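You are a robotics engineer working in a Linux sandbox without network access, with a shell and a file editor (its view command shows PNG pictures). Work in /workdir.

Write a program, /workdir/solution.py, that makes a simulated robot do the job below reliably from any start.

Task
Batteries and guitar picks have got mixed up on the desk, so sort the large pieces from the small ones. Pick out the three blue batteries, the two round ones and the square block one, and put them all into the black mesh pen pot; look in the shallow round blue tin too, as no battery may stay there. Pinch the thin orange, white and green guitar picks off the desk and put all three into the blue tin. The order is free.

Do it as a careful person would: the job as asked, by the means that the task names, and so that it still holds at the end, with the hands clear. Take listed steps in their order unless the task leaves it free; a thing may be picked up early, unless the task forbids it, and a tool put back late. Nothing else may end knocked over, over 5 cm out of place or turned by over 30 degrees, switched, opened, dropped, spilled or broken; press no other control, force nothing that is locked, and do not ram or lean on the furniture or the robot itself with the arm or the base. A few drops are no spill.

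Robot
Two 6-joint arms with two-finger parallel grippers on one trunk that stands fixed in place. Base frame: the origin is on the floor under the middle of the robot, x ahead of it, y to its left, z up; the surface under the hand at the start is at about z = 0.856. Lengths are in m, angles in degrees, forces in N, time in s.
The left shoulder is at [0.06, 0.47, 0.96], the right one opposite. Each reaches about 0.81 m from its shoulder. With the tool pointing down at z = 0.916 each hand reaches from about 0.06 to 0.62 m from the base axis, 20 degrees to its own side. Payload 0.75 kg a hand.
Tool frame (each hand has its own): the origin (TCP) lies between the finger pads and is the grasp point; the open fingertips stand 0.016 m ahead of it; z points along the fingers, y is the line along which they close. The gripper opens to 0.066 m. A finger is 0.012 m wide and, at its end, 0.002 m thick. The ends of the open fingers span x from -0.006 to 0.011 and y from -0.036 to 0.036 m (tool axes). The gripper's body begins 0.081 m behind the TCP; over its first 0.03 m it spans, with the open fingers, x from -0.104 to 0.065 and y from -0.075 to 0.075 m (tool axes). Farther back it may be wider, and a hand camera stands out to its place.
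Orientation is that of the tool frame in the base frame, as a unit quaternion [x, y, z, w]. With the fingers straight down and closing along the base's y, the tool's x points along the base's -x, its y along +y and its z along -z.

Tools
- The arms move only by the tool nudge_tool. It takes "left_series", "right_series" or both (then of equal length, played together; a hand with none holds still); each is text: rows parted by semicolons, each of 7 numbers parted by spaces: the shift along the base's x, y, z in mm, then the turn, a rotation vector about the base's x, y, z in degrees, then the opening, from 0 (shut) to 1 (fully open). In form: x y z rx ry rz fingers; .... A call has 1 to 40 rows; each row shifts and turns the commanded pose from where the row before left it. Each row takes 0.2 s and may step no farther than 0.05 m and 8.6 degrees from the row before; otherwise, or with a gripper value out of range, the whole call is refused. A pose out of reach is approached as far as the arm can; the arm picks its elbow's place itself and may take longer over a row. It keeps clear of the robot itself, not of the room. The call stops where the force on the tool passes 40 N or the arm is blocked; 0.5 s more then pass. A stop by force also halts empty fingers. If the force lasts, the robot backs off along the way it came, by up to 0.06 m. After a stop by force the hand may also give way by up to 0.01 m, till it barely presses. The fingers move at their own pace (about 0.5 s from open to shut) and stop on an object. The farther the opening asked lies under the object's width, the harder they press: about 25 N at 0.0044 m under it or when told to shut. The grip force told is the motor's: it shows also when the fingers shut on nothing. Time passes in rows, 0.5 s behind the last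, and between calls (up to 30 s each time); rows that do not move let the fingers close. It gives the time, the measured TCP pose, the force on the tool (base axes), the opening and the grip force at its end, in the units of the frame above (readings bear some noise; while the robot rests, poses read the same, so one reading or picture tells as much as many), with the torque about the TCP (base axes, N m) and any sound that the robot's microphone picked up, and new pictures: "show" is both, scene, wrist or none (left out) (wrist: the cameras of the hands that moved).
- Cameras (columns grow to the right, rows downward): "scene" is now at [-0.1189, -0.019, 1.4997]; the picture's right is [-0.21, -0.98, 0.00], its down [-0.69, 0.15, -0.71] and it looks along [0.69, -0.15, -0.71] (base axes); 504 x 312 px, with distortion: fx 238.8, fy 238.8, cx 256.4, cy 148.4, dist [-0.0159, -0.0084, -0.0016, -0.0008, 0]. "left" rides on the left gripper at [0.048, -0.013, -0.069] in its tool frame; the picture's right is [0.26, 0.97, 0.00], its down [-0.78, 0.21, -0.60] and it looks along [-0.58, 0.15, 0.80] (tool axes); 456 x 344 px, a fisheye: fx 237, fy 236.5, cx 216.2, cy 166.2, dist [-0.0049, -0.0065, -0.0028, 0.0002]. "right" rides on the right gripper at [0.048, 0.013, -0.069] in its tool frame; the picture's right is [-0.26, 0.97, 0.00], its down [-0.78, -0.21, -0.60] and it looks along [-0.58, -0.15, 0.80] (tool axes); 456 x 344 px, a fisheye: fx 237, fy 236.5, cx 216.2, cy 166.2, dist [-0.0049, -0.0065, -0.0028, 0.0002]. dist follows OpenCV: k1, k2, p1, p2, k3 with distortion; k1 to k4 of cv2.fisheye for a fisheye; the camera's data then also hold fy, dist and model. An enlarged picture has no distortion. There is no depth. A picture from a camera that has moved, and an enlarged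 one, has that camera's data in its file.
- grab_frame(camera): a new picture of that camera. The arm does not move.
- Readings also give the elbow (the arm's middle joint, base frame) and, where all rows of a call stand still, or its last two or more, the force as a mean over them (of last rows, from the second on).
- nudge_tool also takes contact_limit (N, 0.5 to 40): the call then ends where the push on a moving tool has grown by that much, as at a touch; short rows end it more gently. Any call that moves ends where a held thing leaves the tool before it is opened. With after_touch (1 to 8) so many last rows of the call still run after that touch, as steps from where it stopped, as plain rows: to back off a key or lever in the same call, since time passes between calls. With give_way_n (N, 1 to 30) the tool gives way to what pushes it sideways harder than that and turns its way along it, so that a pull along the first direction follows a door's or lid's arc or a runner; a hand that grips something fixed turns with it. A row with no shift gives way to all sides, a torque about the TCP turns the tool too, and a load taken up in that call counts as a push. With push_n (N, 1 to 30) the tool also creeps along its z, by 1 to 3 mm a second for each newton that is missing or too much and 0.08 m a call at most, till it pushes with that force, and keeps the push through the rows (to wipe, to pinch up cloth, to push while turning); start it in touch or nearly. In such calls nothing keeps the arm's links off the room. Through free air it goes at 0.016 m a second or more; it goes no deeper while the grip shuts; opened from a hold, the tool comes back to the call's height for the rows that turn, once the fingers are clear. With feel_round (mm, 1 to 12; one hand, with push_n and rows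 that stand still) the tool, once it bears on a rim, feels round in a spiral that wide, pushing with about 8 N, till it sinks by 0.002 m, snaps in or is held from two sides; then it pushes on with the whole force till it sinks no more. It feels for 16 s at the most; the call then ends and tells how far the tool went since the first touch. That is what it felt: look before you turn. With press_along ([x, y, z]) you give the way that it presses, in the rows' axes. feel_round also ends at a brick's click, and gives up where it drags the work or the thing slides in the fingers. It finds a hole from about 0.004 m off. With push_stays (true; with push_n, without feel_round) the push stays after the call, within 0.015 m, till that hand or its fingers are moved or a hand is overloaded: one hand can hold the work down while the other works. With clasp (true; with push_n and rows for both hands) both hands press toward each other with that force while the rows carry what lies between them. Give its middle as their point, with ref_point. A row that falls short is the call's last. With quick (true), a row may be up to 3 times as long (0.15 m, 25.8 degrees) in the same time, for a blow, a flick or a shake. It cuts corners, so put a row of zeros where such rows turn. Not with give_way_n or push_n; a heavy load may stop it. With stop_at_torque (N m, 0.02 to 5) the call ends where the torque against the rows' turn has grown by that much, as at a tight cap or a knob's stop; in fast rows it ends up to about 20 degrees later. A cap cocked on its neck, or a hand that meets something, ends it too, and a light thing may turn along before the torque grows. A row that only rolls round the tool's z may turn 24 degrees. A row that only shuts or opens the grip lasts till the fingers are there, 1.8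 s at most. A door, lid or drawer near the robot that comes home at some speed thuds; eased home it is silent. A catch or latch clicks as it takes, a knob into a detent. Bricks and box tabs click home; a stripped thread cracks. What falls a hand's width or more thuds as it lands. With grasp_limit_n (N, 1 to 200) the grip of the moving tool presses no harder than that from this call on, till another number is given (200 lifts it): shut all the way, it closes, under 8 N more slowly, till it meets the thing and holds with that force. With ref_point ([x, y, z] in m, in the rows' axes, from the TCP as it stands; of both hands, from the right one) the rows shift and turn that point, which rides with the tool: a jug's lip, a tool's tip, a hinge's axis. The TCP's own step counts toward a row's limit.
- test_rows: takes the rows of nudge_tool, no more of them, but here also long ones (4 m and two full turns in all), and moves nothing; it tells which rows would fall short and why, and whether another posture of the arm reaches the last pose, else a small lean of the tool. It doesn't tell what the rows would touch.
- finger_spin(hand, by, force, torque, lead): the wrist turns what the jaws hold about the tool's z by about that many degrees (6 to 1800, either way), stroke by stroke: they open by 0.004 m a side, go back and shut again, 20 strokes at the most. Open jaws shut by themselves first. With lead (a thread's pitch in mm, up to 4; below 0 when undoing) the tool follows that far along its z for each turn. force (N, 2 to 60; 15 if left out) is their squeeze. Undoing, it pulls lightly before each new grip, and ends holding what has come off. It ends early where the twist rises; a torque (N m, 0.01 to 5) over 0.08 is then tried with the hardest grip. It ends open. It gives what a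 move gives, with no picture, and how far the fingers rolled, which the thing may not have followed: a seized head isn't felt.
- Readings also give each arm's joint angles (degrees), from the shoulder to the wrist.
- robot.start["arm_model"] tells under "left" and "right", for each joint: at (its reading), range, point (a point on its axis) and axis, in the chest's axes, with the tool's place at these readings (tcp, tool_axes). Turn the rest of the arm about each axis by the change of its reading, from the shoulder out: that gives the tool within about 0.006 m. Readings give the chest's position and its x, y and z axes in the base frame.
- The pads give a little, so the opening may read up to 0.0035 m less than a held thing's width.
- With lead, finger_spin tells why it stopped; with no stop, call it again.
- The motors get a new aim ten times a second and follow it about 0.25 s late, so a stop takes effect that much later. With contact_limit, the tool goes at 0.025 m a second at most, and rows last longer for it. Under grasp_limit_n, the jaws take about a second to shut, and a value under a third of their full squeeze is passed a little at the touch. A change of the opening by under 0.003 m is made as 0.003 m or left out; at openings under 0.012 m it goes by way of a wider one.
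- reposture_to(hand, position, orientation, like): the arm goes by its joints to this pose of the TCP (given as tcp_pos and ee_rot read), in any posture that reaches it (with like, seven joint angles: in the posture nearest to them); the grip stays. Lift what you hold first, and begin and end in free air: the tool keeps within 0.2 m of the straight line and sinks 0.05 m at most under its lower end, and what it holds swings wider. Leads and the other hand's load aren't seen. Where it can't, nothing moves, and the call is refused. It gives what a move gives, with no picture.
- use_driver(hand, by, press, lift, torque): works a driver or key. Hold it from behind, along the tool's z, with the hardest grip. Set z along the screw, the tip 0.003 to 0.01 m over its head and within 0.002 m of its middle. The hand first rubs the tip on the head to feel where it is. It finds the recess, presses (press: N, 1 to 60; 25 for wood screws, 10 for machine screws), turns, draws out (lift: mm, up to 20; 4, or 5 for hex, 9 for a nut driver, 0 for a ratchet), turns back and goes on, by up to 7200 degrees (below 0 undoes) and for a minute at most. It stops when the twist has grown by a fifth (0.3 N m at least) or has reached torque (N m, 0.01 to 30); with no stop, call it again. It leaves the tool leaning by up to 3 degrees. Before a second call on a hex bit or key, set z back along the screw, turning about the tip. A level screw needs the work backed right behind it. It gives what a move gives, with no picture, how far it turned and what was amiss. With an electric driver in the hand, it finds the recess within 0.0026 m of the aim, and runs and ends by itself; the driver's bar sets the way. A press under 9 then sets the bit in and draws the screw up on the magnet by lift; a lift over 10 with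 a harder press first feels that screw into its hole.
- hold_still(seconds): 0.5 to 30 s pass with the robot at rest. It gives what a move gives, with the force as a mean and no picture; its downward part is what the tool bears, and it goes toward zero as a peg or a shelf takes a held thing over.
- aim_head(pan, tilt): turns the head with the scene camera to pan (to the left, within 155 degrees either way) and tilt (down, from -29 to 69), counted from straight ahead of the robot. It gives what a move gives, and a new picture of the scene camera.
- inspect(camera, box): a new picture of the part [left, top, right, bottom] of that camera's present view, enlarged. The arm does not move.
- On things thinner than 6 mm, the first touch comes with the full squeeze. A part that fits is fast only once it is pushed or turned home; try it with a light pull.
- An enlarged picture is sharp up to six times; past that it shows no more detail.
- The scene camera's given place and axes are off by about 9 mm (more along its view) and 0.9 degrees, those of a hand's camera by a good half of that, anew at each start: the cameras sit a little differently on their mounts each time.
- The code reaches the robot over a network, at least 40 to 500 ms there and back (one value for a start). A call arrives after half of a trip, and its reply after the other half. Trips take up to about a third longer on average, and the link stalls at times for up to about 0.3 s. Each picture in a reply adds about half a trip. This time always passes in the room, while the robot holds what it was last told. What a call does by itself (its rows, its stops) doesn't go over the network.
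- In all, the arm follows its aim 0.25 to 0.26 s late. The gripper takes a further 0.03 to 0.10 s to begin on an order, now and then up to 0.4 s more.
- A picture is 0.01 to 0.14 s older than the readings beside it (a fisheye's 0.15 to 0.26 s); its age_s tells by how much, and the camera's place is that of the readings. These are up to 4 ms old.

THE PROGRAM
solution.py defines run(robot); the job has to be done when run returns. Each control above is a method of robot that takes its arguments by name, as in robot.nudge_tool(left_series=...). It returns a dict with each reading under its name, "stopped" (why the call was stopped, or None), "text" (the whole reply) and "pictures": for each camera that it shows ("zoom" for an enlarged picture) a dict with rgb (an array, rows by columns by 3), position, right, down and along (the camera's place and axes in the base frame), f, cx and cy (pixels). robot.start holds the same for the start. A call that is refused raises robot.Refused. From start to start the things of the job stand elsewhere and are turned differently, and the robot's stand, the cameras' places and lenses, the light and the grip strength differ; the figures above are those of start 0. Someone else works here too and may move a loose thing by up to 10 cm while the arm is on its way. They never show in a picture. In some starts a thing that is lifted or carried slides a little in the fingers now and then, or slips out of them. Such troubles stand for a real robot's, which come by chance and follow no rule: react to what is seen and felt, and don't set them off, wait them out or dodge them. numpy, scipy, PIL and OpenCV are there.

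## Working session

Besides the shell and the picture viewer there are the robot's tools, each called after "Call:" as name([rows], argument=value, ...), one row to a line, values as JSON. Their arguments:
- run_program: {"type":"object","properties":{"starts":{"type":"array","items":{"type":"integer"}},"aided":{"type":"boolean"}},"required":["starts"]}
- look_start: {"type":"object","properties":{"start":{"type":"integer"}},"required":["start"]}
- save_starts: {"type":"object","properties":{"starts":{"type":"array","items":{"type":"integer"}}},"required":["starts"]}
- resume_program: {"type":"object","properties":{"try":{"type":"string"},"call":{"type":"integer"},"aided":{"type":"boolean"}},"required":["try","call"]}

Start 0 reads:
time: 0.0
left_tcp_pos: [0.2697, 0.1058, 1.1403]
left_ee_rot: [0.001, 1.0, 0.004, -0.004]
left_force: [0.8, 0.6, 0.3]
left_ft_torque: [0.01, -0.06, 0.02]
left_gripper_width: 0.0661
left_gripper_force: 0.1
left_joint angles: [60.0, 16.7, 0.0, 51.8, 0.1, 112.1, 59.9]
left_elbow: [0.1319, 0.346, 1.2301]
right_tcp_pos: [0.3054, -0.1789, 1.1411]
right_ee_rot: [0.0, 1.0, -0.003, -0.002]
right_force: [-0.2, 1.0, -0.1]
right_ft_torque: [-0.07, 0.02, -0.03]
right_gripper_width: 0.0661
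right_gripper_force: 0.1
right_joint angles: [49.9, 7.1, 0.0, 65.3, -0.1, 108.0, 49.8]
right_elbow: [0.122, -0.3959, 1.2501]
chest position: [0.0001, 0.0001, 0.96]
chest axes: [[1.0, 0.0, 0.0], [0.0, 1.0, 0.0], [0.0, 0.0, 1.0]]
head pan, tilt: [-12.2, 45.2]
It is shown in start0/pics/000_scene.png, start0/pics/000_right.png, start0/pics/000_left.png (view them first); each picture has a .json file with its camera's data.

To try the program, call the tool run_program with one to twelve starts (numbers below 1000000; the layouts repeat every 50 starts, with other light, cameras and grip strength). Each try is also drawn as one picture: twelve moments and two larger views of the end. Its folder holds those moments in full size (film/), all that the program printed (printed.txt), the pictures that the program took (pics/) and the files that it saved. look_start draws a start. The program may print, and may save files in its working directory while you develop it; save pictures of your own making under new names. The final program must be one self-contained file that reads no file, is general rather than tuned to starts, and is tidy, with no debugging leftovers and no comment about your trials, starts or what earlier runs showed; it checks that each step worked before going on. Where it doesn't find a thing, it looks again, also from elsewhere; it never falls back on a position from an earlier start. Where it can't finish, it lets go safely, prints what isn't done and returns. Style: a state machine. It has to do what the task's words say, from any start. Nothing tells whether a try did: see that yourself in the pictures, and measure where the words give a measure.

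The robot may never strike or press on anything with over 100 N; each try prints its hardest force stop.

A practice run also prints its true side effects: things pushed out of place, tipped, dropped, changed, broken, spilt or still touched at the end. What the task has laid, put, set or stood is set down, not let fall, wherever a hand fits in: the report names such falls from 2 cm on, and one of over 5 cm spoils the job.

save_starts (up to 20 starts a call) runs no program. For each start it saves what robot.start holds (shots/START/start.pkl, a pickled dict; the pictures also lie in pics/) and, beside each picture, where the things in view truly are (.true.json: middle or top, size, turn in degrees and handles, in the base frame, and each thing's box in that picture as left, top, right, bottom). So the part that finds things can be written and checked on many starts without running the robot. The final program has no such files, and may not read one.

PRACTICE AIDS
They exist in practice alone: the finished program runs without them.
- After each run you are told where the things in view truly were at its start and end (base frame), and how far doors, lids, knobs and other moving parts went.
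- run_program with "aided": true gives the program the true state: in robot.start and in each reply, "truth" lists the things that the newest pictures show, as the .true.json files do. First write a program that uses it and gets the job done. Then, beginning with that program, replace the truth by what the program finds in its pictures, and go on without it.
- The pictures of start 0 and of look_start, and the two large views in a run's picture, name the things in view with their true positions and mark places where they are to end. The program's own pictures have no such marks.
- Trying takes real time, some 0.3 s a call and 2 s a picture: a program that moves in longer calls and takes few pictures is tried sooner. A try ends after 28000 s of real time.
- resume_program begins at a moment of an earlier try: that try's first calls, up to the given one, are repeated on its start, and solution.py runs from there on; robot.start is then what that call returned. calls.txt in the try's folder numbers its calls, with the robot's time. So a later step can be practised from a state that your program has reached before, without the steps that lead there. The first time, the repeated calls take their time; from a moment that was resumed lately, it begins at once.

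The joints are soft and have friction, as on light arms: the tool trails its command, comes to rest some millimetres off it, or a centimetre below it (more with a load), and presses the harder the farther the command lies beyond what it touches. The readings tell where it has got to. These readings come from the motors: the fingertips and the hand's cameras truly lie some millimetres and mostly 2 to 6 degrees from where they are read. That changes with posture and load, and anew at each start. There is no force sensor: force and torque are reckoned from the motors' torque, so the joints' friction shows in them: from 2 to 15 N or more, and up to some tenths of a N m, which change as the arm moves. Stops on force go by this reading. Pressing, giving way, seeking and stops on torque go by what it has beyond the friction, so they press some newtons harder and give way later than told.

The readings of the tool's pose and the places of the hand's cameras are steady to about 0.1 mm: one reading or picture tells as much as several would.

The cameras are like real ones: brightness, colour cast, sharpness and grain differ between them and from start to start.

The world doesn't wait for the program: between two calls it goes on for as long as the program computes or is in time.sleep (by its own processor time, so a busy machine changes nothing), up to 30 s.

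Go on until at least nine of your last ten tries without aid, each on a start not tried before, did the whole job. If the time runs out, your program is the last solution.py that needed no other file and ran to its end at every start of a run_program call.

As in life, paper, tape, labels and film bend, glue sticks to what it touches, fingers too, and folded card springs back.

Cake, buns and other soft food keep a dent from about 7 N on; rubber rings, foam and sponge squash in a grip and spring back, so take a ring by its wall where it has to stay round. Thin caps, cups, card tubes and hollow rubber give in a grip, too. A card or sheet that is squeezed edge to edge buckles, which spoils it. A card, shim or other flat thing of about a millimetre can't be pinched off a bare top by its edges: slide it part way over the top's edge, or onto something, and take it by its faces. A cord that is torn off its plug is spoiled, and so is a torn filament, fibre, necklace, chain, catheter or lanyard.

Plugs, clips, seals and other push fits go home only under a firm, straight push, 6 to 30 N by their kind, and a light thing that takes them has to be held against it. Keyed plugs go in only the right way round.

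```bash
cd /workdir; ls -laR . | head -50; cat start0/pics/*.json; nproc; free -g; python3 -c "import sys, numpy, scipy, cv2, PIL; print(sys.version, numpy.__version__, scipy.__version__, cv2.__version__, PIL.__version__)"; pip list 2>/dev/null
```

```text
.:
total 16
drwxr-xr-x  4 agent agent 4096 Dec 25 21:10 .
drwxr-xr-x 22 root  root  4096 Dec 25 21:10 ..
drwxr-xr-x  2 agent agent 4096 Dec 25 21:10 pics
drwxr-xr-x  3 agent agent 4096 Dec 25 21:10 start0

./pics:
total 8
drwxr-xr-x 2 agent agent 4096 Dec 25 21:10 .
drwxr-xr-x 4 agent agent 4096 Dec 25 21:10 ..

./start0:
total 12
drwxr-xr-x 3 agent agent 4096 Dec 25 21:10 .
drwxr-xr-x 4 agent agent 4096 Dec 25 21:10 ..
drwxr-xr-x 2 agent agent 4096 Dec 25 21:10 pics

./start0/pics:
total 828
drwxr-xr-x 2 agent agent   4096 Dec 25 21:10 .
drwxr-xr-x 3 agent agent   4096 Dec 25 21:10 ..
-rw-r--r-- 1 agent agent    276 Jan  1  1970 000_left.json
-rw-r--r-- 1 agent agent 283742 Jan  1  1970 000_left.png
-rw-r--r-- 1 agent agent    278 Jan  1  1970 000_right.json
-rw-r--r-- 1 agent agent 267216 Jan  1  1970 000_right.png
-rw-r--r-- 1 agent agent    281 Jan  1  1970 000_scene.json
-rw-r--r-- 1 agent agent 266242 Jan  1  1970 000_scene.png
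{"position": [0.2231, 0.0925, 1.2099], "right": [-0.2539, 0.9672, 0.0116], "down": [0.7795, 0.1976, 0.5944], "along": [0.5726, 0.1601, -0.8041], "f": 237.0, "cx": 216.2, "cy": 166.2, "fy": 236.5, "dist": [-0.0049, -0.0065, -0.0028, 0.0002], "model": "fisheye", "age_s": 0.225}{"position": [0.2586, -0.166, 1.2101], "right": [0.2563, 0.9666, -0.0058], "down": [0.7769, -0.2023, 0.5962], "along": [0.5751, -0.1573, -0.8028], "f": 237.0, "cx": 216.2, "cy": 166.2, "fy": 236.5, "dist": [-0.0049, -0.0065, -0.0028, 0.0002], "model": "fisheye", "age_s": 0.177}{"position": [-0.1189, -0.019, 1.4997], "right": [-0.2108, -0.9775, 0.0], "down": [-0.6931, 0.1495, -0.7051], "along": [0.6893, -0.1487, -0.7091], "f": 238.8, "cx": 256.4, "cy": 148.4, "fy": 238.8, "dist": [-0.0159, -0.0084, -0.0016, -0.0008, 0], "model": "radial", "age_s": 0.049}2
               total        used        free      shared  buff/cache   available
Mem:               3           0           3           0           0           3
Swap:              0           0           0
3.13.15 (main, Aug  5 2026, 12:25:43) [GCC 15.3.0] 2.3.5 1.16.1 4.12.0 12.3.0
```

View /workdir/start0/pics/000_scene.png

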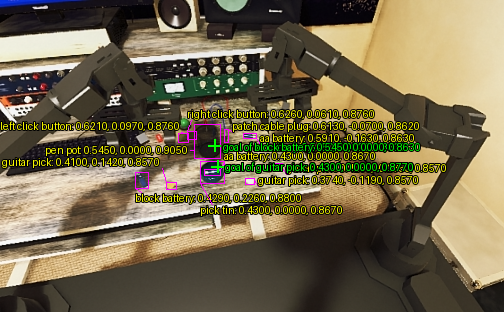

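View /workdir/start0/pics/000_right.png

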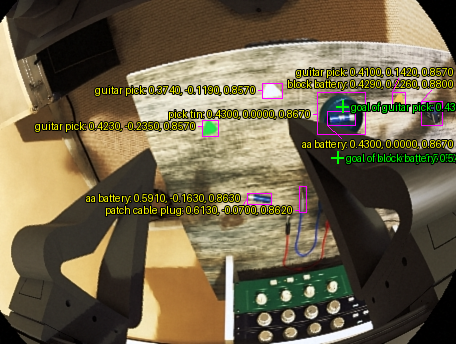

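View /workdir/start0/pics/000_left.png

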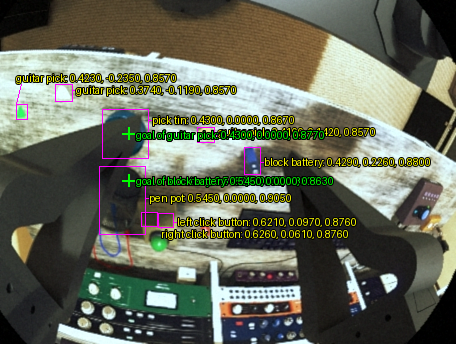

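Call:
save_starts(starts=[0,1,2,3,4,5,6,7,8,9,10,11,12,13,14,15,16,17,18,19])

```text
shots/0: start.pkl, pics/000_scene.true.json, pics/000_right.true.json, pics/000_left.true.json
shots/1: start.pkl, pics/000_scene.true.json, pics/000_right.true.json, pics/000_left.true.json
shots/2: start.pkl, pics/000_scene.true.json, pics/000_right.true.json, pics/000_left.true.json
shots/3: start.pkl, pics/000_scene.true.json, pics/000_right.true.json, pics/000_left.true.json
shots/4: start.pkl, pics/000_scene.true.json, pics/000_right.true.json, pics/000_left.true.json
shots/5: start.pkl, pics/000_scene.true.json, pics/000_right.true.json, pics/000_left.true.json
shots/6: start.pkl, pics/000_scene.true.json, pics/000_right.true.json, pics/000_left.true.json
shots/7: start.pkl, pics/000_scene.true.json, pics/000_right.true.json, pics/000_left.true.json
shots/8: start.pkl, pics/000_scene.true.json, pics/000_right.true.json, pics/000_left.true.json
shots/9: start.pkl, pics/000_scene.true.json, pics/000_right.true.json, pics/000_left.true.json
shots/10: start.pkl, pics/000_scene.true.json, pics/000_right.true.json, pics/000_left.true.json
shots/11: start.pkl, pics/000_scene.true.json, pics/000_right.true.json, pics/000_left.true.json
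shots/12: start.pkl, pics/000_scene.true.json, pics/000_right.true.json, pics/000_left.true.json
shots/13: start.pkl, pics/000_scene.true.json, pics/000_right.true.json, pics/000_left.true.json
shots/14: start.pkl, pics/000_scene.true.json, pics/000_right.true.json, pics/000_left.true.json
shots/15: start.pkl, pics/000_scene.true.json, pics/000_right.true.json, pics/000_left.true.json
shots/16: start.pkl, pics/000_scene.true.json, pics/000_right.true.json, pics/000_left.true.json
shots/17: start.pkl, pics/000_scene.true.json, pics/000_right.true.json, pics/000_left.true.json
shots/18: start.pkl, pics/000_scene.true.json, pics/000_right.true.json, pics/000_left.true.json
shots/19: start.pkl, pics/000_scene.true.json, pics/000_right.true.json, pics/000_left.true.json
```

```bash
cd /workdir; ls shots/0 shots/0/pics; cat shots/0/pics/000_scene.true.json; echo; python3 -c "
import pickle,pprint
s=pickle.load(open('shots/0/start.pkl','rb'))
for k,v in s.items():
    if k=='pictures':
        for c,p in v.items():
            print(c,{a:(b if a!='rgb' else b.shape) for a,b in p.items()})
    else:
        print(k,':'); pprint.pprint(v,width=160)
"
```

```text
shots/0:
pics
start.pkl

shots/0/pics:
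000_left.json
000_left.png
000_left.true.json
000_right.json
000_right.png
000_right.true.json
000_scene.json
000_scene.png
000_scene.true.json
{"time_s": 0.0, "things": [{"name": "aa battery", "centre": [0.43, 0.0, 0.867], "size": [0.05, 0.014, 0.015], "yaw": -90.0, "tilt": 0, "foot_top_z": [0.86, 0.874], "box": [204, 169, 220, 175]}, {"name": "pen pot", "centre": [0.545, 0.0, 0.905], "size": [0.08, 0.08, 0.098], "yaw": -90.0, "tilt": 0, "foot_top_z": [0.856, 0.954], "box": [194, 124, 220, 158]}, {"name": "aa battery", "centre": [0.591, -0.163, 0.863], "size": [0.05, 0.014, 0.015], "yaw": 68.0, "tilt": 0, "foot_top_z": [0.856, 0.87], "box": [243, 133, 256, 138]}, {"name": "block battery", "centre": [0.429, 0.226, 0.88], "size": [0.026, 0.018, 0.048], "yaw": 32.0, "tilt": 0, "foot_top_z": [0.856, 0.904], "box": [135, 172, 148, 188]}, {"name": "guitar pick", "centre": [0.41, 0.142, 0.857], "size": [0.026, 0.03, 0.001], "yaw": 144.0, "tilt": 0, "foot_top_z": [0.856, 0.857], "box": [166, 182, 176, 189]}, {"name": "pick tin", "centre": [0.43, 0.0, 0.867], "size": [0.08, 0.08, 0.022], "yaw": -90.0, "tilt": 0, "foot_top_z": [0.856, 0.878], "box": [200, 161, 224, 183]}, {"name": "guitar pick", "centre": [0.374, -0.119, 0.857], "size": [0.026, 0.03, 0.001], "yaw": 153.0, "tilt": 0, "foot_top_z": [0.856, 0.857], "box": [245, 178, 254, 184]}, {"name": "guitar pick", "centre": [0.423, -0.235, 0.857], "size": [0.026, 0.03, 0.001], "yaw": 34.0, "tilt": 0, "foot_top_z": [0.856, 0.857], "box": [274, 163, 282, 169]}, {"name": "patch cable plug", "centre": [0.613, -0.07, 0.862], "size": [0.07, 0.012, 0.012], "yaw": 180.0, "tilt": 0, "foot_top_z": [0.856, 0.868], "box": [224, 129, 228, 142]}, {"name": "left click button", "centre": [0.621, 0.097, 0.876], "handles": [[0.621, 0.097, 0.879]],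 "moves": "slides", "axis": [0.0, 0.0, -1.0], "now": -0.0, "shut_open": [0.0, 0.001], "box": [178, 133, 188, 142]}, {"name": "right click button", "centre": [0.626, 0.061, 0.876], "handles": [[0.626, 0.061, 0.879]], "moves": "slides", "axis": [0.0, 0.0, -1.0], "now": -0.0, "shut_open": [0.0, 0.001], "box": [187, 131, 196, 139]}]}
stopped :
None
text :
('time: 0.0\n'
 'left_tcp_pos: [0.2697, 0.1058, 1.1403]\n'
 'left_ee_rot: [0.001, 1.0, 0.004, -0.004]\n'
 'left_force: [0.8, 0.6, 0.3]\n'
 'left_ft_torque: [0.01, -0.06, 0.02]\n'
 'left_gripper_width: 0.0661\n'
 'left_gripper_force: 0.1\n'
 'left_joint angles: [60.0, 16.7, 0.0, 51.8, 0.1, 112.1, 59.9]\n'
 'left_elbow: [0.1319, 0.346, 1.2301]\n'
 'right_tcp_pos: [0.3054, -0.1789, 1.1411]\n'
 'right_ee_rot: [0.0, 1.0, -0.003, -0.002]\n'
 'right_force: [-0.2, 1.0, -0.1]\n'
 'right_ft_torque: [-0.07, 0.02, -0.03]\n'
 'right_gripper_width: 0.0661\n'
 'right_gripper_force: 0.1\n'
 'right_joint angles: [49.9, 7.1, 0.0, 65.3, -0.1, 108.0, 49.8]\n'
 'right_elbow: [0.122, -0.3959, 1.2501]\n'
 'chest position: [0.0001, 0.0001, 0.96]\n'
 'chest axes: [[1.0, 0.0, 0.0], [0.0, 1.0, 0.0], [0.0, 0.0, 1.0]]\n'
 'head pan, tilt: [-12.2, 45.2]')
time :
0.0
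left_tcp_pos :
[0.2697, 0.1058, 1.1403]
left_ee_rot :
[0.001, 1.0, 0.004, -0.004]
left_force :
[0.8, 0.6, 0.3]
left_ft_torque :
[0.01, -0.06, 0.02]
left_gripper_width :
0.0661
left_gripper_force :
0.1
left_joint angles :
[60.0, 16.7, 0.0, 51.8, 0.1, 112.1, 59.9]
left_elbow :
[0.1319, 0.346, 1.2301]
right_tcp_pos :
[0.3054, -0.1789, 1.1411]
right_ee_rot :
[0.0, 1.0, -0.003, -0.002]
right_force :
[-0.2, 1.0, -0.1]
right_ft_torque :
[-0.07, 0.02, -0.03]
right_gripper_width :
0.0661
right_gripper_force :
0.1
right_joint angles :
[49.9, 7.1, 0.0, 65.3, -0.1, 108.0, 49.8]
right_elbow :
[0.122, -0.3959, 1.2501]
chest position :
[0.0001, 0.0001, 0.96]
chest axes :
[[1.0, 0.0, 0.0], [0.0, 1.0, 0.0], [0.0, 0.0, 1.0]]
head pan, tilt :
[-12.2, 45.2]
scene {'position': array([-0.1189, -0.019 ,  1.4997]), 'right': array([-0.2108, -0.9775,  0.    ]), 'down': array([-0.6931,  0.1495, -0.7051]), 'along': array([ 0.6893, -0.1487, -0.7091]), 'f': 238.8, 'cx': 256.4, 'cy': 148.4, 'fy': 238.8, 'dist': array([-0.0159, -0.0084, -0.0016, -0.0008,  0.    ]), 'model': 'radial', 'age_s': 0.049, 'rgb': (312, 504, 3)}
right {'position': array([ 0.2586, -0.166 ,  1.2101]), 'right': array([ 0.2563,  0.9666, -0.0058]), 'down': array([ 0.7769, -0.2023,  0.5962]), 'along': array([ 0.5751, -0.1573, -0.8028]), 'f': 237.0, 'cx': 216.2, 'cy': 166.2, 'fy': 236.5, 'dist': array([-0.0049, -0.0065, -0.0028,  0.0002]), 'model': 'fisheye', 'age_s': 0.177, 'rgb': (344, 456, 3)}
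left {'position': array([0.2231, 0.0925, 1.2099]), 'right': array([-0.2539,  0.9672,  0.0116]), 'down': array([0.7795, 0.1976, 0.5944]), 'along': array([ 0.5726,  0.1601, -0.8041]), 'f': 237.0, 'cx': 216.2, 'cy': 166.2, 'fy': 236.5, 'dist': array([-0.0049, -0.0065, -0.0028,  0.0002]), 'model': 'fisheye', 'age_s': 0.225, 'rgb': (344, 456, 3)}
arm_model :
{'left': {'at': [60.02, 16.74, 0.0, 51.81, 0.11, 112.15, 59.93],
          'axis': [[0.0, 0.0, -1.0],
                   [0.8662, 0.4997, 0.0],
                   [0.0, 0.0, 0.0],
                   [0.8662, 0.4997, 0.0],
                   [-0.4651, 0.8062, -0.3658],
                   [0.8665, 0.4991, -0.0019],
                   [0.0077, -0.0096, 0.9999]],
          'point': [[0.06, 0.47, -0.0481],
                    [0.06, 0.47, 0.0],
                    [0.06, 0.47, 0.0],
                    [0.1317, 0.3458, 0.2701],
                    [0.2247, 0.1845, 0.3433],
                    [0.2712, 0.1039, 0.3799],
                    [0.2704, 0.1049, 0.2751]],
          'range': [[-175.0, 175.0], [-104.0, 70.0], [0.0, 0.0], [2.0, 178.0], [-175.0, 175.0], [-105.0, 126.0], [-175.0, 175.0]],
          'slides': [False, False, False, False, False, False, False],
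          'tcp': [0.2698, 0.1058, 0.1801],
          'tool_axes': [[-1.0, 0.0013, 0.0069], [0.0014, 1.0, 0.0096], [-0.0069, 0.0096, -0.9999]]},
 'right': {'at': [49.89, 7.11, 0.0, 65.31, -0.07, 108.01, 49.81],
           'axis': [[0.0, 0.0, 1.0],
                    [-0.7649, 0.6442, 0.0],
                    [0.0, 0.0, 0.0],
                    [-0.7649, 0.6442, 0.0],
                    [0.6141, 0.7292, 0.302],
                    [-0.7646, 0.6445, -0.0011],
                    [-0.004, -0.0065, -1.0]],
           'point': [[0.06, -0.47, -0.048],
                     [0.06, -0.47, 0.0],
                     [0.06, -0.47, 0.0],
                     [0.122, -0.3964, 0.2903],
                     [0.2448, -0.2506, 0.3507],
                     [0.3062, -0.1777, 0.3809],
                     [0.3058, -0.1783, 0.2762]],
           'range': [[-175.0, 175.0], [-104.0, 70.0], [0.0, 0.0], [2.0, 178.0], [-175.0, 175.0], [-105.0, 126.0], [-175.0, 175.0]],
           'slides': [False, False, False, False, False, False, False],
           'tcp': [0.3055, -0.1789, 0.1812],
           'tool_axes': [[-1.0, -0.0003, 0.0032], [-0.0003, 1.0, -0.0065], [-0.0032, -0.0065, -1.0]]}}
```

Call:
save_starts(starts=[20,21,22,23,24,25,26,27,28,29])

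```text
shots/20: start.pkl, pics/000_scene.true.json, pics/000_right.true.json, pics/000_left.true.json
shots/21: start.pkl, pics/000_scene.true.json, pics/000_right.true.json, pics/000_left.true.json
shots/22: start.pkl, pics/000_scene.true.json, pics/000_right.true.json, pics/000_left.true.json
shots/23: start.pkl, pics/000_scene.true.json, pics/000_right.true.json, pics/000_left.true.json
shots/24: start.pkl, pics/000_scene.true.json, pics/000_right.true.json, pics/000_left.true.json
shots/25: start.pkl, pics/000_scene.true.json, pics/000_right.true.json, pics/000_left.true.json
shots/26: start.pkl, pics/000_scene.true.json, pics/000_right.true.json, pics/000_left.true.json
shots/27: start.pkl, pics/000_scene.true.json, pics/000_right.true.json, pics/000_left.true.json
shots/28: start.pkl, pics/000_scene.true.json, pics/000_right.true.json, pics/000_left.true.json
shots/29: start.pkl, pics/000_scene.true.json, pics/000_right.true.json, pics/000_left.true.json
```

```bash
cd /workdir; mkdir -p dev; cat > dev/ls.py <<'E'
import json,pickle,numpy as np
for s in range(30):
    st=pickle.load(open(f'shots/{s}/start.pkl','rb'))
    th={}
    for c in ('scene','left','right'):
        for t in json.load(open(f'shots/{s}/pics/000_{c}.true.json'))['things']:
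            th[(t['name'],tuple(t['centre']))]=t
    print(s,'L',st['left_tcp_pos'],'R',st['right_tcp_pos'],st['head pan, tilt'],st['pictures']['scene']['position'])
    for k in sorted(th):
        t=th[k]
        print('    ',k[0],k[1],t.get('size'),t.get('yaw'),t.get('tilt'))
E
python3 dev/ls.py | head -250
```

```text
0 L [0.2697, 0.1058, 1.1403] R [0.3054, -0.1789, 1.1411] [-12.2, 45.2] [-0.1189 -0.019   1.4997]
     aa battery (0.43, 0.0, 0.867) [0.05, 0.014, 0.015] -90.0 0
     aa battery (0.591, -0.163, 0.863) [0.05, 0.014, 0.015] 68.0 0
     block battery (0.429, 0.226, 0.88) [0.026, 0.018, 0.048] 32.0 0
     guitar pick (0.374, -0.119, 0.857) [0.026, 0.03, 0.001] 153.0 0
     guitar pick (0.41, 0.142, 0.857) [0.026, 0.03, 0.001] 144.0 0
     guitar pick (0.423, -0.235, 0.857) [0.026, 0.03, 0.001] 34.0 0
     left click button (0.621, 0.097, 0.876) None None None
     patch cable plug (0.613, -0.07, 0.862) [0.07, 0.012, 0.012] 180.0 0
     pen pot (0.545, 0.0, 0.905) [0.08, 0.08, 0.098] -90.0 0
     pick tin (0.43, 0.0, 0.867) [0.08, 0.08, 0.022] -90.0 0
     right click button (0.626, 0.061, 0.876) None None None
1 L [0.3971, 0.4696, 1.1367] R [0.3049, -0.1804, 1.1405] [-7.6, 52.1] [-0.1249 -0.0109  1.4892]
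     B key (0.606, 0.513, 0.873) None None None
     M key (0.607, 0.475, 0.873) None None None
     Menu key (0.59, 0.393, 0.873) None None None
     N key (0.606, 0.494, 0.873) None None None
     Space key (0.587, 0.51, 0.873) None None None
     Sys key (0.589, 0.416, 0.873) None None None
     aa battery (0.429, -0.379, 0.863) [0.05, 0.014, 0.015] 18.0 0
     aa battery (0.43, -0.05, 0.867) [0.05, 0.014, 0.015] -90.0 0
     block battery (0.475, 0.125, 0.88) [0.026, 0.018, 0.048] -77.0 0
     comma key (0.607, 0.457, 0.873) None None None
     guitar pick (0.401, -0.254, 0.857) [0.026, 0.03, 0.001] -105.0 0
     guitar pick (0.515, -0.124, 0.857) [0.026, 0.03, 0.001] 59.0 0
     guitar pick (0.529, 0.03, 0.857) [0.026, 0.03, 0.001] -91.0 0
     pen pot (0.545, -0.05, 0.905) [0.08, 0.08, 0.098] -90.0 0
     pick tin (0.43, -0.05, 0.867) [0.08, 0.08, 0.022] -90.0 0
     right Alt key (0.589, 0.44, 0.873) None None None
2 L [0.2765, 0.0889, 1.1398] R [0.2574, -0.1339, 1.1407] [7.9, 39.3] [-0.1125  0.0132  1.5092]
     aa battery (0.421, -0.296, 0.863) [0.05, 0.014, 0.015] 91.0 0
     aa battery (0.43, 0.0, 0.867) [0.05, 0.014, 0.015] -90.0 0
     block battery (0.504, 0.184, 0.88) [0.026, 0.018, 0.048] -82.0 0
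     desk 2 button (0.296, -0.101, 0.819) None None None
     desk down button (0.296, -0.135, 0.819) None None None
     desk up button (0.296, -0.118, 0.819) None None None
     guitar pick (0.339, -0.05, 0.857) [0.026, 0.03, 0.001] -147.0 0
     guitar pick (0.419, 0.186, 0.857) [0.026, 0.03, 0.001] -4.0 0
     guitar pick (0.475, -0.085, 0.857) [0.026, 0.03, 0.001] -32.0 0
     left click button (0.621, 0.097, 0.876) None None None
     number pad comma key (0.594, 0.274, 0.873) None None None
     pen pot (0.545, 0.0, 0.905) [0.08, 0.08, 0.098] -90.0 0
     pick tin (0.43, 0.0, 0.867) [0.08, 0.08, 0.022] -90.0 0
     right click button (0.626, 0.061, 0.876) None None None
3 L [0.2758, 0.092, 1.1397] R [0.2702, -0.1069, 1.1398] [-7.5, 39.6] [-0.1127 -0.0124  1.5088]
     aa battery (0.392, -0.221, 0.863) [0.05, 0.014, 0.015] 97.0 0
     aa battery (0.43, 0.0, 0.867) [0.05, 0.014, 0.015] -90.0 0
     block battery (0.458, 0.204, 0.88) [0.026, 0.018, 0.048] 165.0 0
     guitar pick (0.335, 0.117, 0.857) [0.026, 0.03, 0.001] 155.0 0
     guitar pick (0.379, -0.116, 0.857) [0.026, 0.03, 0.001] -114.0 0
     guitar pick (0.477, -0.246, 0.857) [0.026, 0.03, 0.001] -132.0 0
     left click button (0.621, 0.097, 0.876) None None None
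     pen pot (0.545, 0.0, 0.905) [0.08, 0.08, 0.098] -90.0 0
     pick tin (0.43, 0.0, 0.867) [0.08, 0.08, 0.022] -90.0 0
     right click button (0.626, 0.061, 0.876) None None None
4 L [0.2799, 0.0775, 1.1396] R [0.3101, -0.1713, 1.1404] [-15.8, 41.8] [-0.1173 -0.0255  1.505 ]
     aa battery (0.43, -0.05, 0.867) [0.05, 0.014, 0.015] -90.0 0
     aa battery (0.443, -0.276, 0.863) [0.05, 0.014, 0.015] -47.0 0
     block battery (0.591, 0.119, 0.88) [0.026, 0.018, 0.048] 74.0 0
     guitar pick (0.347, -0.232, 0.857) [0.026, 0.03, 0.001] -12.0 0
     guitar pick (0.457, 0.18, 0.857) [0.026, 0.03, 0.001] 112.0 0
     guitar pick (0.532, -0.125, 0.857) [0.026, 0.03, 0.001] 160.0 0
     left click button (0.621, 0.047, 0.876) None None None
     number pad Ent key (0.613, 0.224, 0.873) None None None
     number pad comma key (0.594, 0.224, 0.873) None None None
     number pad dot key (0.594, 0.243, 0.873) None None None
     patch cable plug (0.613, -0.12, 0.862) [0.07, 0.012, 0.012] 180.0 0
     patch cable plug (0.613, -0.075, 0.862) [0.07, 0.012, 0.012] -180.0 0
     pen pot (0.495, 0.071, 0.905) [0.08, 0.08, 0.098] -79.0 0
     pick tin (0.43, -0.05, 0.867) [0.08, 0.08, 0.022] -90.0 0
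     right click button (0.626, 0.011, 0.876) None None None
5 L [0.261, 0.1271, 1.1404] R [0.2763, -0.0888, 1.1398] [13.3, 52.1] [-0.1264  0.0191  1.4893]
     aa battery (0.348, -0.079, 0.863) [0.05, 0.014, 0.015] -136.0 0
     aa battery (0.43, 0.05, 0.867) [0.05, 0.014, 0.015] -90.0 0
     block battery (0.523, 0.272, 0.88) [0.026, 0.018, 0.048] -103.0 0
     guitar pick (0.323, -0.162, 0.857) [0.026, 0.03, 0.001] 61.0 0
     guitar pick (0.337, 0.129, 0.857) [0.026, 0.03, 0.001] 160.0 0
     guitar pick (0.406, -0.097, 0.857) [0.026, 0.03, 0.001] -2.0 0
     left click button (0.621, 0.147, 0.876) None None None
     patch cable plug (0.613, -0.02, 0.862) [0.07, 0.012, 0.012] 180.0 0
     pen pot (0.545, 0.05, 0.905) [0.08, 0.08, 0.098] -90.0 0
     pick tin (0.43, 0.05, 0.867) [0.08, 0.08, 0.022] -90.0 0
     right click button (0.626, 0.111, 0.876) None None None
6 L [0.2572, 0.1344, 1.1411] R [0.2659, -0.116, 1.1404] [18.8, 39.6] [-0.117   0.0307  1.5087]
     aa battery (0.43, 0.05, 0.867) [0.05, 0.014, 0.015] -90.0 0
     aa battery (0.504, -0.158, 0.863) [0.05, 0.014, 0.015] -162.0 0
     block battery (0.45, 0.117, 0.88) [0.026, 0.018, 0.048] -158.0 0
     guitar pick (0.323, 0.143, 0.857) [0.026, 0.03, 0.001] -80.0 0
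     guitar pick (0.435, -0.084, 0.857) [0.026, 0.03, 0.001] 114.0 0
     guitar pick (0.582, -0.137, 0.857) [0.026, 0.03, 0.001] 12.0 0
     pen pot (0.545, 0.05, 0.905) [0.08, 0.08, 0.098] -90.0 0
     pick tin (0.43, 0.05, 0.867) [0.08, 0.08, 0.022] -90.0 0
7 L [0.2796, 0.0782, 1.1402] R [0.303, -0.1829, 1.1409] [-10.2, 41.0] [-0.1145 -0.0166  1.5065]
     aa battery (0.43, 0.0, 0.867) [0.05, 0.014, 0.015] -90.0 0
     aa battery (0.493, -0.295, 0.863) [0.05, 0.014, 0.015] -97.0 0
     block battery (0.44, 0.208, 0.88) [0.026, 0.018, 0.048] 37.0 0
     guitar pick (0.333, -0.144, 0.857) [0.026, 0.03, 0.001] 95.0 0
     guitar pick (0.353, -0.014, 0.857) [0.026, 0.03, 0.001] 40.0 0
     guitar pick (0.506, -0.137, 0.857) [0.026, 0.03, 0.001] 163.0 0
     left click button (0.621, 0.097, 0.876) None None None
     patch cable plug (0.613, -0.07, 0.862) [0.07, 0.012, 0.012] 180.0 0
     pen pot (0.481, 0.124, 0.905) [0.08, 0.08, 0.098] -3.0 0
     pick tin (0.43, 0.0, 0.867) [0.08, 0.08, 0.022] -90.0 0
     right click button (0.626, 0.061, 0.876) None None None
8 L [0.2743, 0.0956, 1.14] R [0.2655, -0.1171, 1.1402] [-10.0, 52.9] [-0.1262 -0.0142  1.4882]
     aa battery (0.43, 0.0, 0.867) [0.05, 0.014, 0.015] -90.0 0
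     aa battery (0.536, -0.154, 0.863) [0.05, 0.014, 0.015] -144.0 0
     block battery (0.505, 0.158, 0.88) [0.026, 0.018, 0.048] -105.0 0
     guitar pick (0.357, -0.121, 0.857) [0.026, 0.03, 0.001] 22.0 0
     guitar pick (0.366, 0.224, 0.857) [0.026, 0.03, 0.001] 171.0 0
     guitar pick (0.567, -0.247, 0.857) [0.026, 0.03, 0.001] 101.0 0
     left click button (0.621, 0.097, 0.876) None None None
     pen pot (0.545, 0.0, 0.905) [0.08, 0.08, 0.098] -90.0 0
     pick tin (0.43, 0.0, 0.867) [0.08, 0.08, 0.022] -90.0 0
     right click button (0.626, 0.061, 0.876) None None None
9 L [0.2663, 0.1151, 1.1396] R [0.3124, -0.1673, 1.1407] [-7.9, 50.2] [-0.1227 -0.0116  1.4921]
     aa battery (0.405, -0.295, 0.863) [0.05, 0.014, 0.015] -42.0 0
     aa battery (0.43, 0.0, 0.867) [0.05, 0.014, 0.015] -90.0 0
     block battery (0.598, 0.177, 0.88) [0.026, 0.018, 0.048] 45.0 0
     desk 2 button (0.296, -0.101, 0.819) None None None
     desk down button (0.296, -0.135, 0.819) None None None
     desk up button (0.296, -0.118, 0.819) None None None
     guitar pick (0.354, -0.125, 0.857) [0.026, 0.03, 0.001] -103.0 0
     guitar pick (0.454, 0.177, 0.857) [0.026, 0.03, 0.001] 169.0 0
     guitar pick (0.493, -0.092, 0.857) [0.026, 0.03, 0.001] -93.0 0
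     left click button (0.621, 0.097, 0.876) None None None
     number pad comma key (0.594, 0.274, 0.873) None None None
     patch cable plug (0.613, -0.07, 0.862) [0.07, 0.012, 0.012] 180.0 0
     pen pot (0.545, 0.0, 0.905) [0.08, 0.08, 0.098] -90.0 0
     pick tin (0.43, 0.0, 0.867) [0.08, 0.08, 0.022] -90.0 0
     right click button (0.626, 0.061, 0.876) None None None
10 L [0.3112, 0.1694, 1.1401] R [0.2794, -0.0789, 1.1397] [1.4, 46.3] [-0.1179  0.0022  1.4979]
     aa battery (0.43, 0.05, 0.867) [0.05, 0.014, 0.015] -90.0 0
     aa battery (0.551, -0.168, 0.863) [0.05, 0.014, 0.015] -104.0 0
     block battery (0.523, 0.191, 0.88) [0.026, 0.018, 0.048] -31.0 0
     guitar pick (0.381, -0.055, 0.857) [0.026, 0.03, 0.001] -115.0 0
     guitar pick (0.402, 0.238, 0.857) [0.026, 0.03, 0.001] -163.0 0
     guitar pick (0.576, -0.11, 0.857) [0.026, 0.03, 0.001] -107.0 0
     left click button (0.621, 0.147, 0.876) None None None
     number pad 0 key (0.593, 0.371, 0.873) None None None
     number pad comma key (0.594, 0.324, 0.873) None None None
     number pad dot key (0.594, 0.343, 0.873) None None None
     patch cable plug (0.613, -0.02, 0.862) [0.07, 0.012, 0.012] 180.0 0
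     patch cable plug (0.613, 0.025, 0.862) [0.07, 0.012, 0.012] 180.0 0
     pen pot (0.545, 0.05, 0.905) [0.08, 0.08, 0.098] -90.0 0
     pick tin (0.43, 0.05, 0.867) [0.08, 0.08, 0.022] -90.0 0
     right click button (0.626, 0.111, 0.876) None None None
     trackball (0.648, 0.132, 0.872) [0.082, 0.15, 0.033] -82.0 0
11 L [0.2805, 0.0758, 1.1401] R [0.3042, -0.1821, 1.141] [3.6, 49.4] [-0.1213  0.0053  1.4932]
     aa battery (0.43, 0.0, 0.867) [0.05, 0.014, 0.015] -90.0 0
     aa battery (0.586, -0.266, 0.863) [0.05, 0.014, 0.015] 106.0 0
     block battery (0.551, 0.17, 0.88) [0.026, 0.018, 0.048] -75.0 0
     guitar pick (0.399, 0.138, 0.857) [0.026, 0.03, 0.001] 169.0 0
     guitar pick (0.462, -0.116, 0.857) [0.026, 0.03, 0.001] 108.0 0
     guitar pick (0.622, -0.118, 0.857) [0.026, 0.03, 0.001] 85.0 0
     left click button (0.621, 0.097, 0.876) None None None
     patch cable plug (0.613, -0.07, 0.862) [0.07, 0.012, 0.012] 180.0 0
     pen pot (0.545, 0.0, 0.905) [0.08, 0.08, 0.098] -90.0 0
     pick tin (0.43, 0.0, 0.867) [0.08, 0.08, 0.022] -90.0 0
     right click button (0.626, 0.061, 0.876) None None None
12 L [0.2765, 0.0892, 1.1398] R [0.2713, -0.1023, 1.1396] [5.9, 42.5] [-0.1148  0.0095  1.5039]
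     aa battery (0.43, 0.0, 0.867) [0.05, 0.014, 0.015] -90.0 0
     aa battery (0.552, -0.297, 0.863) [0.05, 0.014, 0.015] -17.0 0
     block battery (0.508, 0.18, 0.88) [0.026, 0.018, 0.048] -133.0 0
     guitar pick (0.38, -0.074, 0.857) [0.026, 0.03, 0.001] -25.0 0
     guitar pick (0.451, -0.076, 0.857) [0.026, 0.03, 0.001] 151.0 0
     guitar pick (0.497, 0.121, 0.857) [0.026, 0.03, 0.001] -46.0 0
     left click button (0.621, 0.097, 0.876) None None None
     patch cable plug (0.613, -0.07, 0.862) [0.07, 0.012, 0.012] 180.0 0
     pen pot (0.545, 0.0, 0.905) [0.08, 0.08, 0.098] -90.0 0
     pick tin (0.43, 0.0, 0.867) [0.08, 0.08, 0.022] -90.0 0
     right click button (0.626, 0.061, 0.876) None None None
13 L [0.2625, 0.1241, 1.1404] R [0.2704, -0.1056, 1.1407] [-10.3, 47.3] [-0.1204 -0.0158  1.4964]
     aa battery (0.344, -0.255, 0.863) [0.05, 0.014, 0.015] -162.0 0
     aa battery (0.43, 0.0, 0.867) [0.05, 0.014, 0.015] -90.0 0
     block battery (0.6, 0.182, 0.88) [0.026, 0.018, 0.048] 109.0 0
     guitar pick (0.319, 0.143, 0.857) [0.026, 0.03, 0.001] -17.0 0
     guitar pick (0.369, -0.099, 0.857) [0.026, 0.03, 0.001] 35.0 0
     guitar pick (0.582, -0.136, 0.857) [0.026, 0.03, 0.001] -66.0 0
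     left click button (0.621, 0.097, 0.876) None None None
     patch cable plug (0.613, -0.07, 0.862) [0.07, 0.012, 0.012] 180.0 0
     pen pot (0.545, 0.0, 0.905) [0.08, 0.08, 0.098] -90.0 0
     pick tin (0.43, 0.0, 0.867) [0.08, 0.08, 0.022] -90.0 0
14 L [0.2742, 0.0961, 1.1403] R [0.3101, -0.1712, 1.141] [17.2, 49.8] [-0.1254  0.0254  1.4927]
     aa battery (0.375, -0.204, 0.863) [0.05, 0.014, 0.015] -23.0 0
     aa battery (0.43, 0.0, 0.867) [0.05, 0.014, 0.015] -90.0 0
     block battery (0.494, 0.132, 0.88) [0.026, 0.018, 0.048] 23.0 0
     guitar pick (0.332, -0.142, 0.857) [0.026, 0.03, 0.001] 176.0 0
     guitar pick (0.338, 0.095, 0.857) [0.026, 0.03, 0.001] -118.0 0
     guitar pick (0.518, -0.092, 0.857) [0.026, 0.03, 0.001] -47.0 0
     left click button (0.621, 0.097, 0.876) None None None
     patch cable plug (0.613, -0.07, 0.862) [0.07, 0.012, 0.012] 180.0 0
     patch cable plug (0.613, -0.025, 0.862) [0.07, 0.012, 0.012] -180.0 0
     pen pot (0.545, 0.0, 0.905) [0.08, 0.08, 0.098] -90.0 0
     pick tin (0.43, 0.0, 0.867) [0.08, 0.08, 0.022] -90.0 0
     right click button (0.626, 0.061, 0.876) None None None
15 L [0.2646, 0.1195, 1.1402] R [0.3093, -0.1728, 1.1401] [-16.4, 42.8] [-0.1183 -0.0261  1.5036]
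     aa battery (0.43, 0.0, 0.867) [0.05, 0.014, 0.015] -90.0 0
     aa battery (0.451, -0.242, 0.863) [0.05, 0.014, 0.015] -29.0 0
     block battery (0.558, 0.203, 0.88) [0.026, 0.018, 0.048] -10.0 0
     desk 2 button (0.296, -0.101, 0.819) None None None
     desk down button (0.296, -0.135, 0.819) None None None
     guitar pick (0.338, -0.117, 0.857) [0.026, 0.03, 0.001] -166.0 0
     guitar pick (0.363, 0.134, 0.857) [0.026, 0.03, 0.001] -6.0 0
     guitar pick (0.484, -0.106, 0.857) [0.026, 0.03, 0.001] 31.0 0
     left click button (0.621, 0.097, 0.876) None None None
     patch cable plug (0.613, -0.07, 0.862) [0.07, 0.012, 0.012] 180.0 0
     pen pot (0.545, 0.0, 0.905) [0.08, 0.08, 0.098] -90.0 0
     pick tin (0.43, 0.0, 0.867) [0.08, 0.08, 0.022] -90.0 0
     right click button (0.626, 0.061, 0.876) None None None
16 L [0.3111, 0.1702, 1.1405] R [0.2756, -0.0907, 1.1396] [9.9, 33.8] [-0.1092  0.0172  1.5186]
     aa battery (0.41, -0.147, 0.863) [0.05, 0.014, 0.015] 180.0 0
     aa battery (0.43, 0.0, 0.867) [0.05, 0.014, 0.015] -90.0 0
     block battery (0.461, 0.243, 0.88) [0.026, 0.018, 0.048] -114.0 0
     guitar pick (0.352, 0.138, 0.857) [0.026, 0.03, 0.001] -91.0 0
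     guitar pick (0.39, -0.083, 0.857) [0.026, 0.03, 0.001] 71.0 0
     guitar pick (0.458, -0.072, 0.857) [0.026, 0.03, 0.001] -101.0 0
     left click button (0.621, 0.097, 0.876) None None None
     number pad 0 key (0.593, 0.321, 0.873) None None None
     number pad 2 key (0.612, 0.312, 0.873) None None None
     number pad 3 key (0.613, 0.293, 0.873) None None None
     number pad Ent key (0.613, 0.274, 0.873) None None None
     number pad comma key (0.594, 0.274, 0.873) None None None
     number pad dot key (0.594, 0.293, 0.873) None None None
     pen pot (0.545, 0.0, 0.905) [0.08, 0.08, 0.098] -90.0 0
     pick tin (0.43, 0.0, 0.867) [0.08, 0.08, 0.022] -90.0 0
     right click button (0.626, 0.061, 0.876) None None None
17 L [0.272, 0.102, 1.1397] R [0.2673, -0.1121, 1.1403] [7.6, 37.6] [-0.1112  0.0128  1.512 ]
     aa battery (0.43, 0.0, 0.867) [0.05, 0.014, 0.015] -90.0 0
     aa battery (0.556, -0.135, 0.863) [0.05, 0.014, 0.015] -24.0 0
     block battery (0.513, 0.254, 0.88) [0.026, 0.018, 0.048] 145.0 0
     guitar pick (0.416, 0.093, 0.857) [0.026, 0.03, 0.001] 124.0 0
     guitar pick (0.419, -0.074, 0.857) [0.026, 0.03, 0.001] -20.0 0
     guitar pick (0.488, -0.222, 0.857) [0.026, 0.03, 0.001] -98.0 0
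     left click button (0.621, 0.097, 0.876) None None None
     pen pot (0.545, 0.0, 0.905) [0.08, 0.08, 0.098] -90.0 0
     pick tin (0.43, 0.0, 0.867) [0.08, 0.08, 0.022] -90.0 0
     right click button (0.626, 0.061, 0.876) None None None
18 L [0.284, 0.0622, 1.1395] R [0.2583, -0.1321, 1.1409] [-7.5, 41.0] [-0.1138 -0.0122  1.5065]
     aa battery (0.428, -0.141, 0.863) [0.05, 0.014, 0.015] -84.0 0
     aa battery (0.43, 0.0, 0.867) [0.05, 0.014, 0.015] -90.0 0
     block battery (0.479, 0.147, 0.88) [0.026, 0.018, 0.048] -104.0 0
     guitar pick (0.395, 0.105, 0.857) [0.026, 0.03, 0.001] 126.0 0
     guitar pick (0.424, -0.236, 0.857) [0.026, 0.03, 0.001] -63.0 0
     guitar pick (0.543, -0.246, 0.857) [0.026, 0.03, 0.001] 59.0 0
     left click button (0.621, 0.097, 0.876) None None None
     patch cable plug (0.613, -0.025, 0.862) [0.07, 0.012, 0.012] 180.0 0
     pen pot (0.545, 0.0, 0.905) [0.08, 0.08, 0.098] -90.0 0
     pick tin (0.43, 0.0, 0.867) [0.08, 0.08, 0.022] -90.0 0
     right click button (0.626, 0.061, 0.876) None None NoneException ignored on flushing sys.stdout:
BrokenPipeError: [Errno 32] Broken pipe
```

```bash
cd /workdir; cat > dev/mont.py <<'E'
import pickle,sys,numpy as np,cv2
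cam=sys.argv[1]; out=sys.argv[2]; ss=[int(a) for a in sys.argv[3:]]
ims=[]
for s in ss:
    im=pickle.load(open(f'shots/{s}/start.pkl','rb'))['pictures'][cam]['rgb'][:,:,::-1].copy()
    cv2.putText(im,str(s),(5,20),0,0.7,(0,0,255),2)
    ims.append(im)
while len(ims)%3: ims.append(ims[0]*0)
cv2.imwrite(out,np.vstack([np.hstack(ims[i:i+3]) for i in range(0,len(ims),3)]))
E
python3 dev/mont.py scene dev/m1.png 0 1 2 3 4 5 6 7 8 9 10 11; python3 dev/mont.py right dev/m2.png 0 1 2 3 4 5 6 7 8;  python3 dev/mont.py left dev/m3.png 0 1 2 3 4 5 6 7 8
```

```text
(no output)
```

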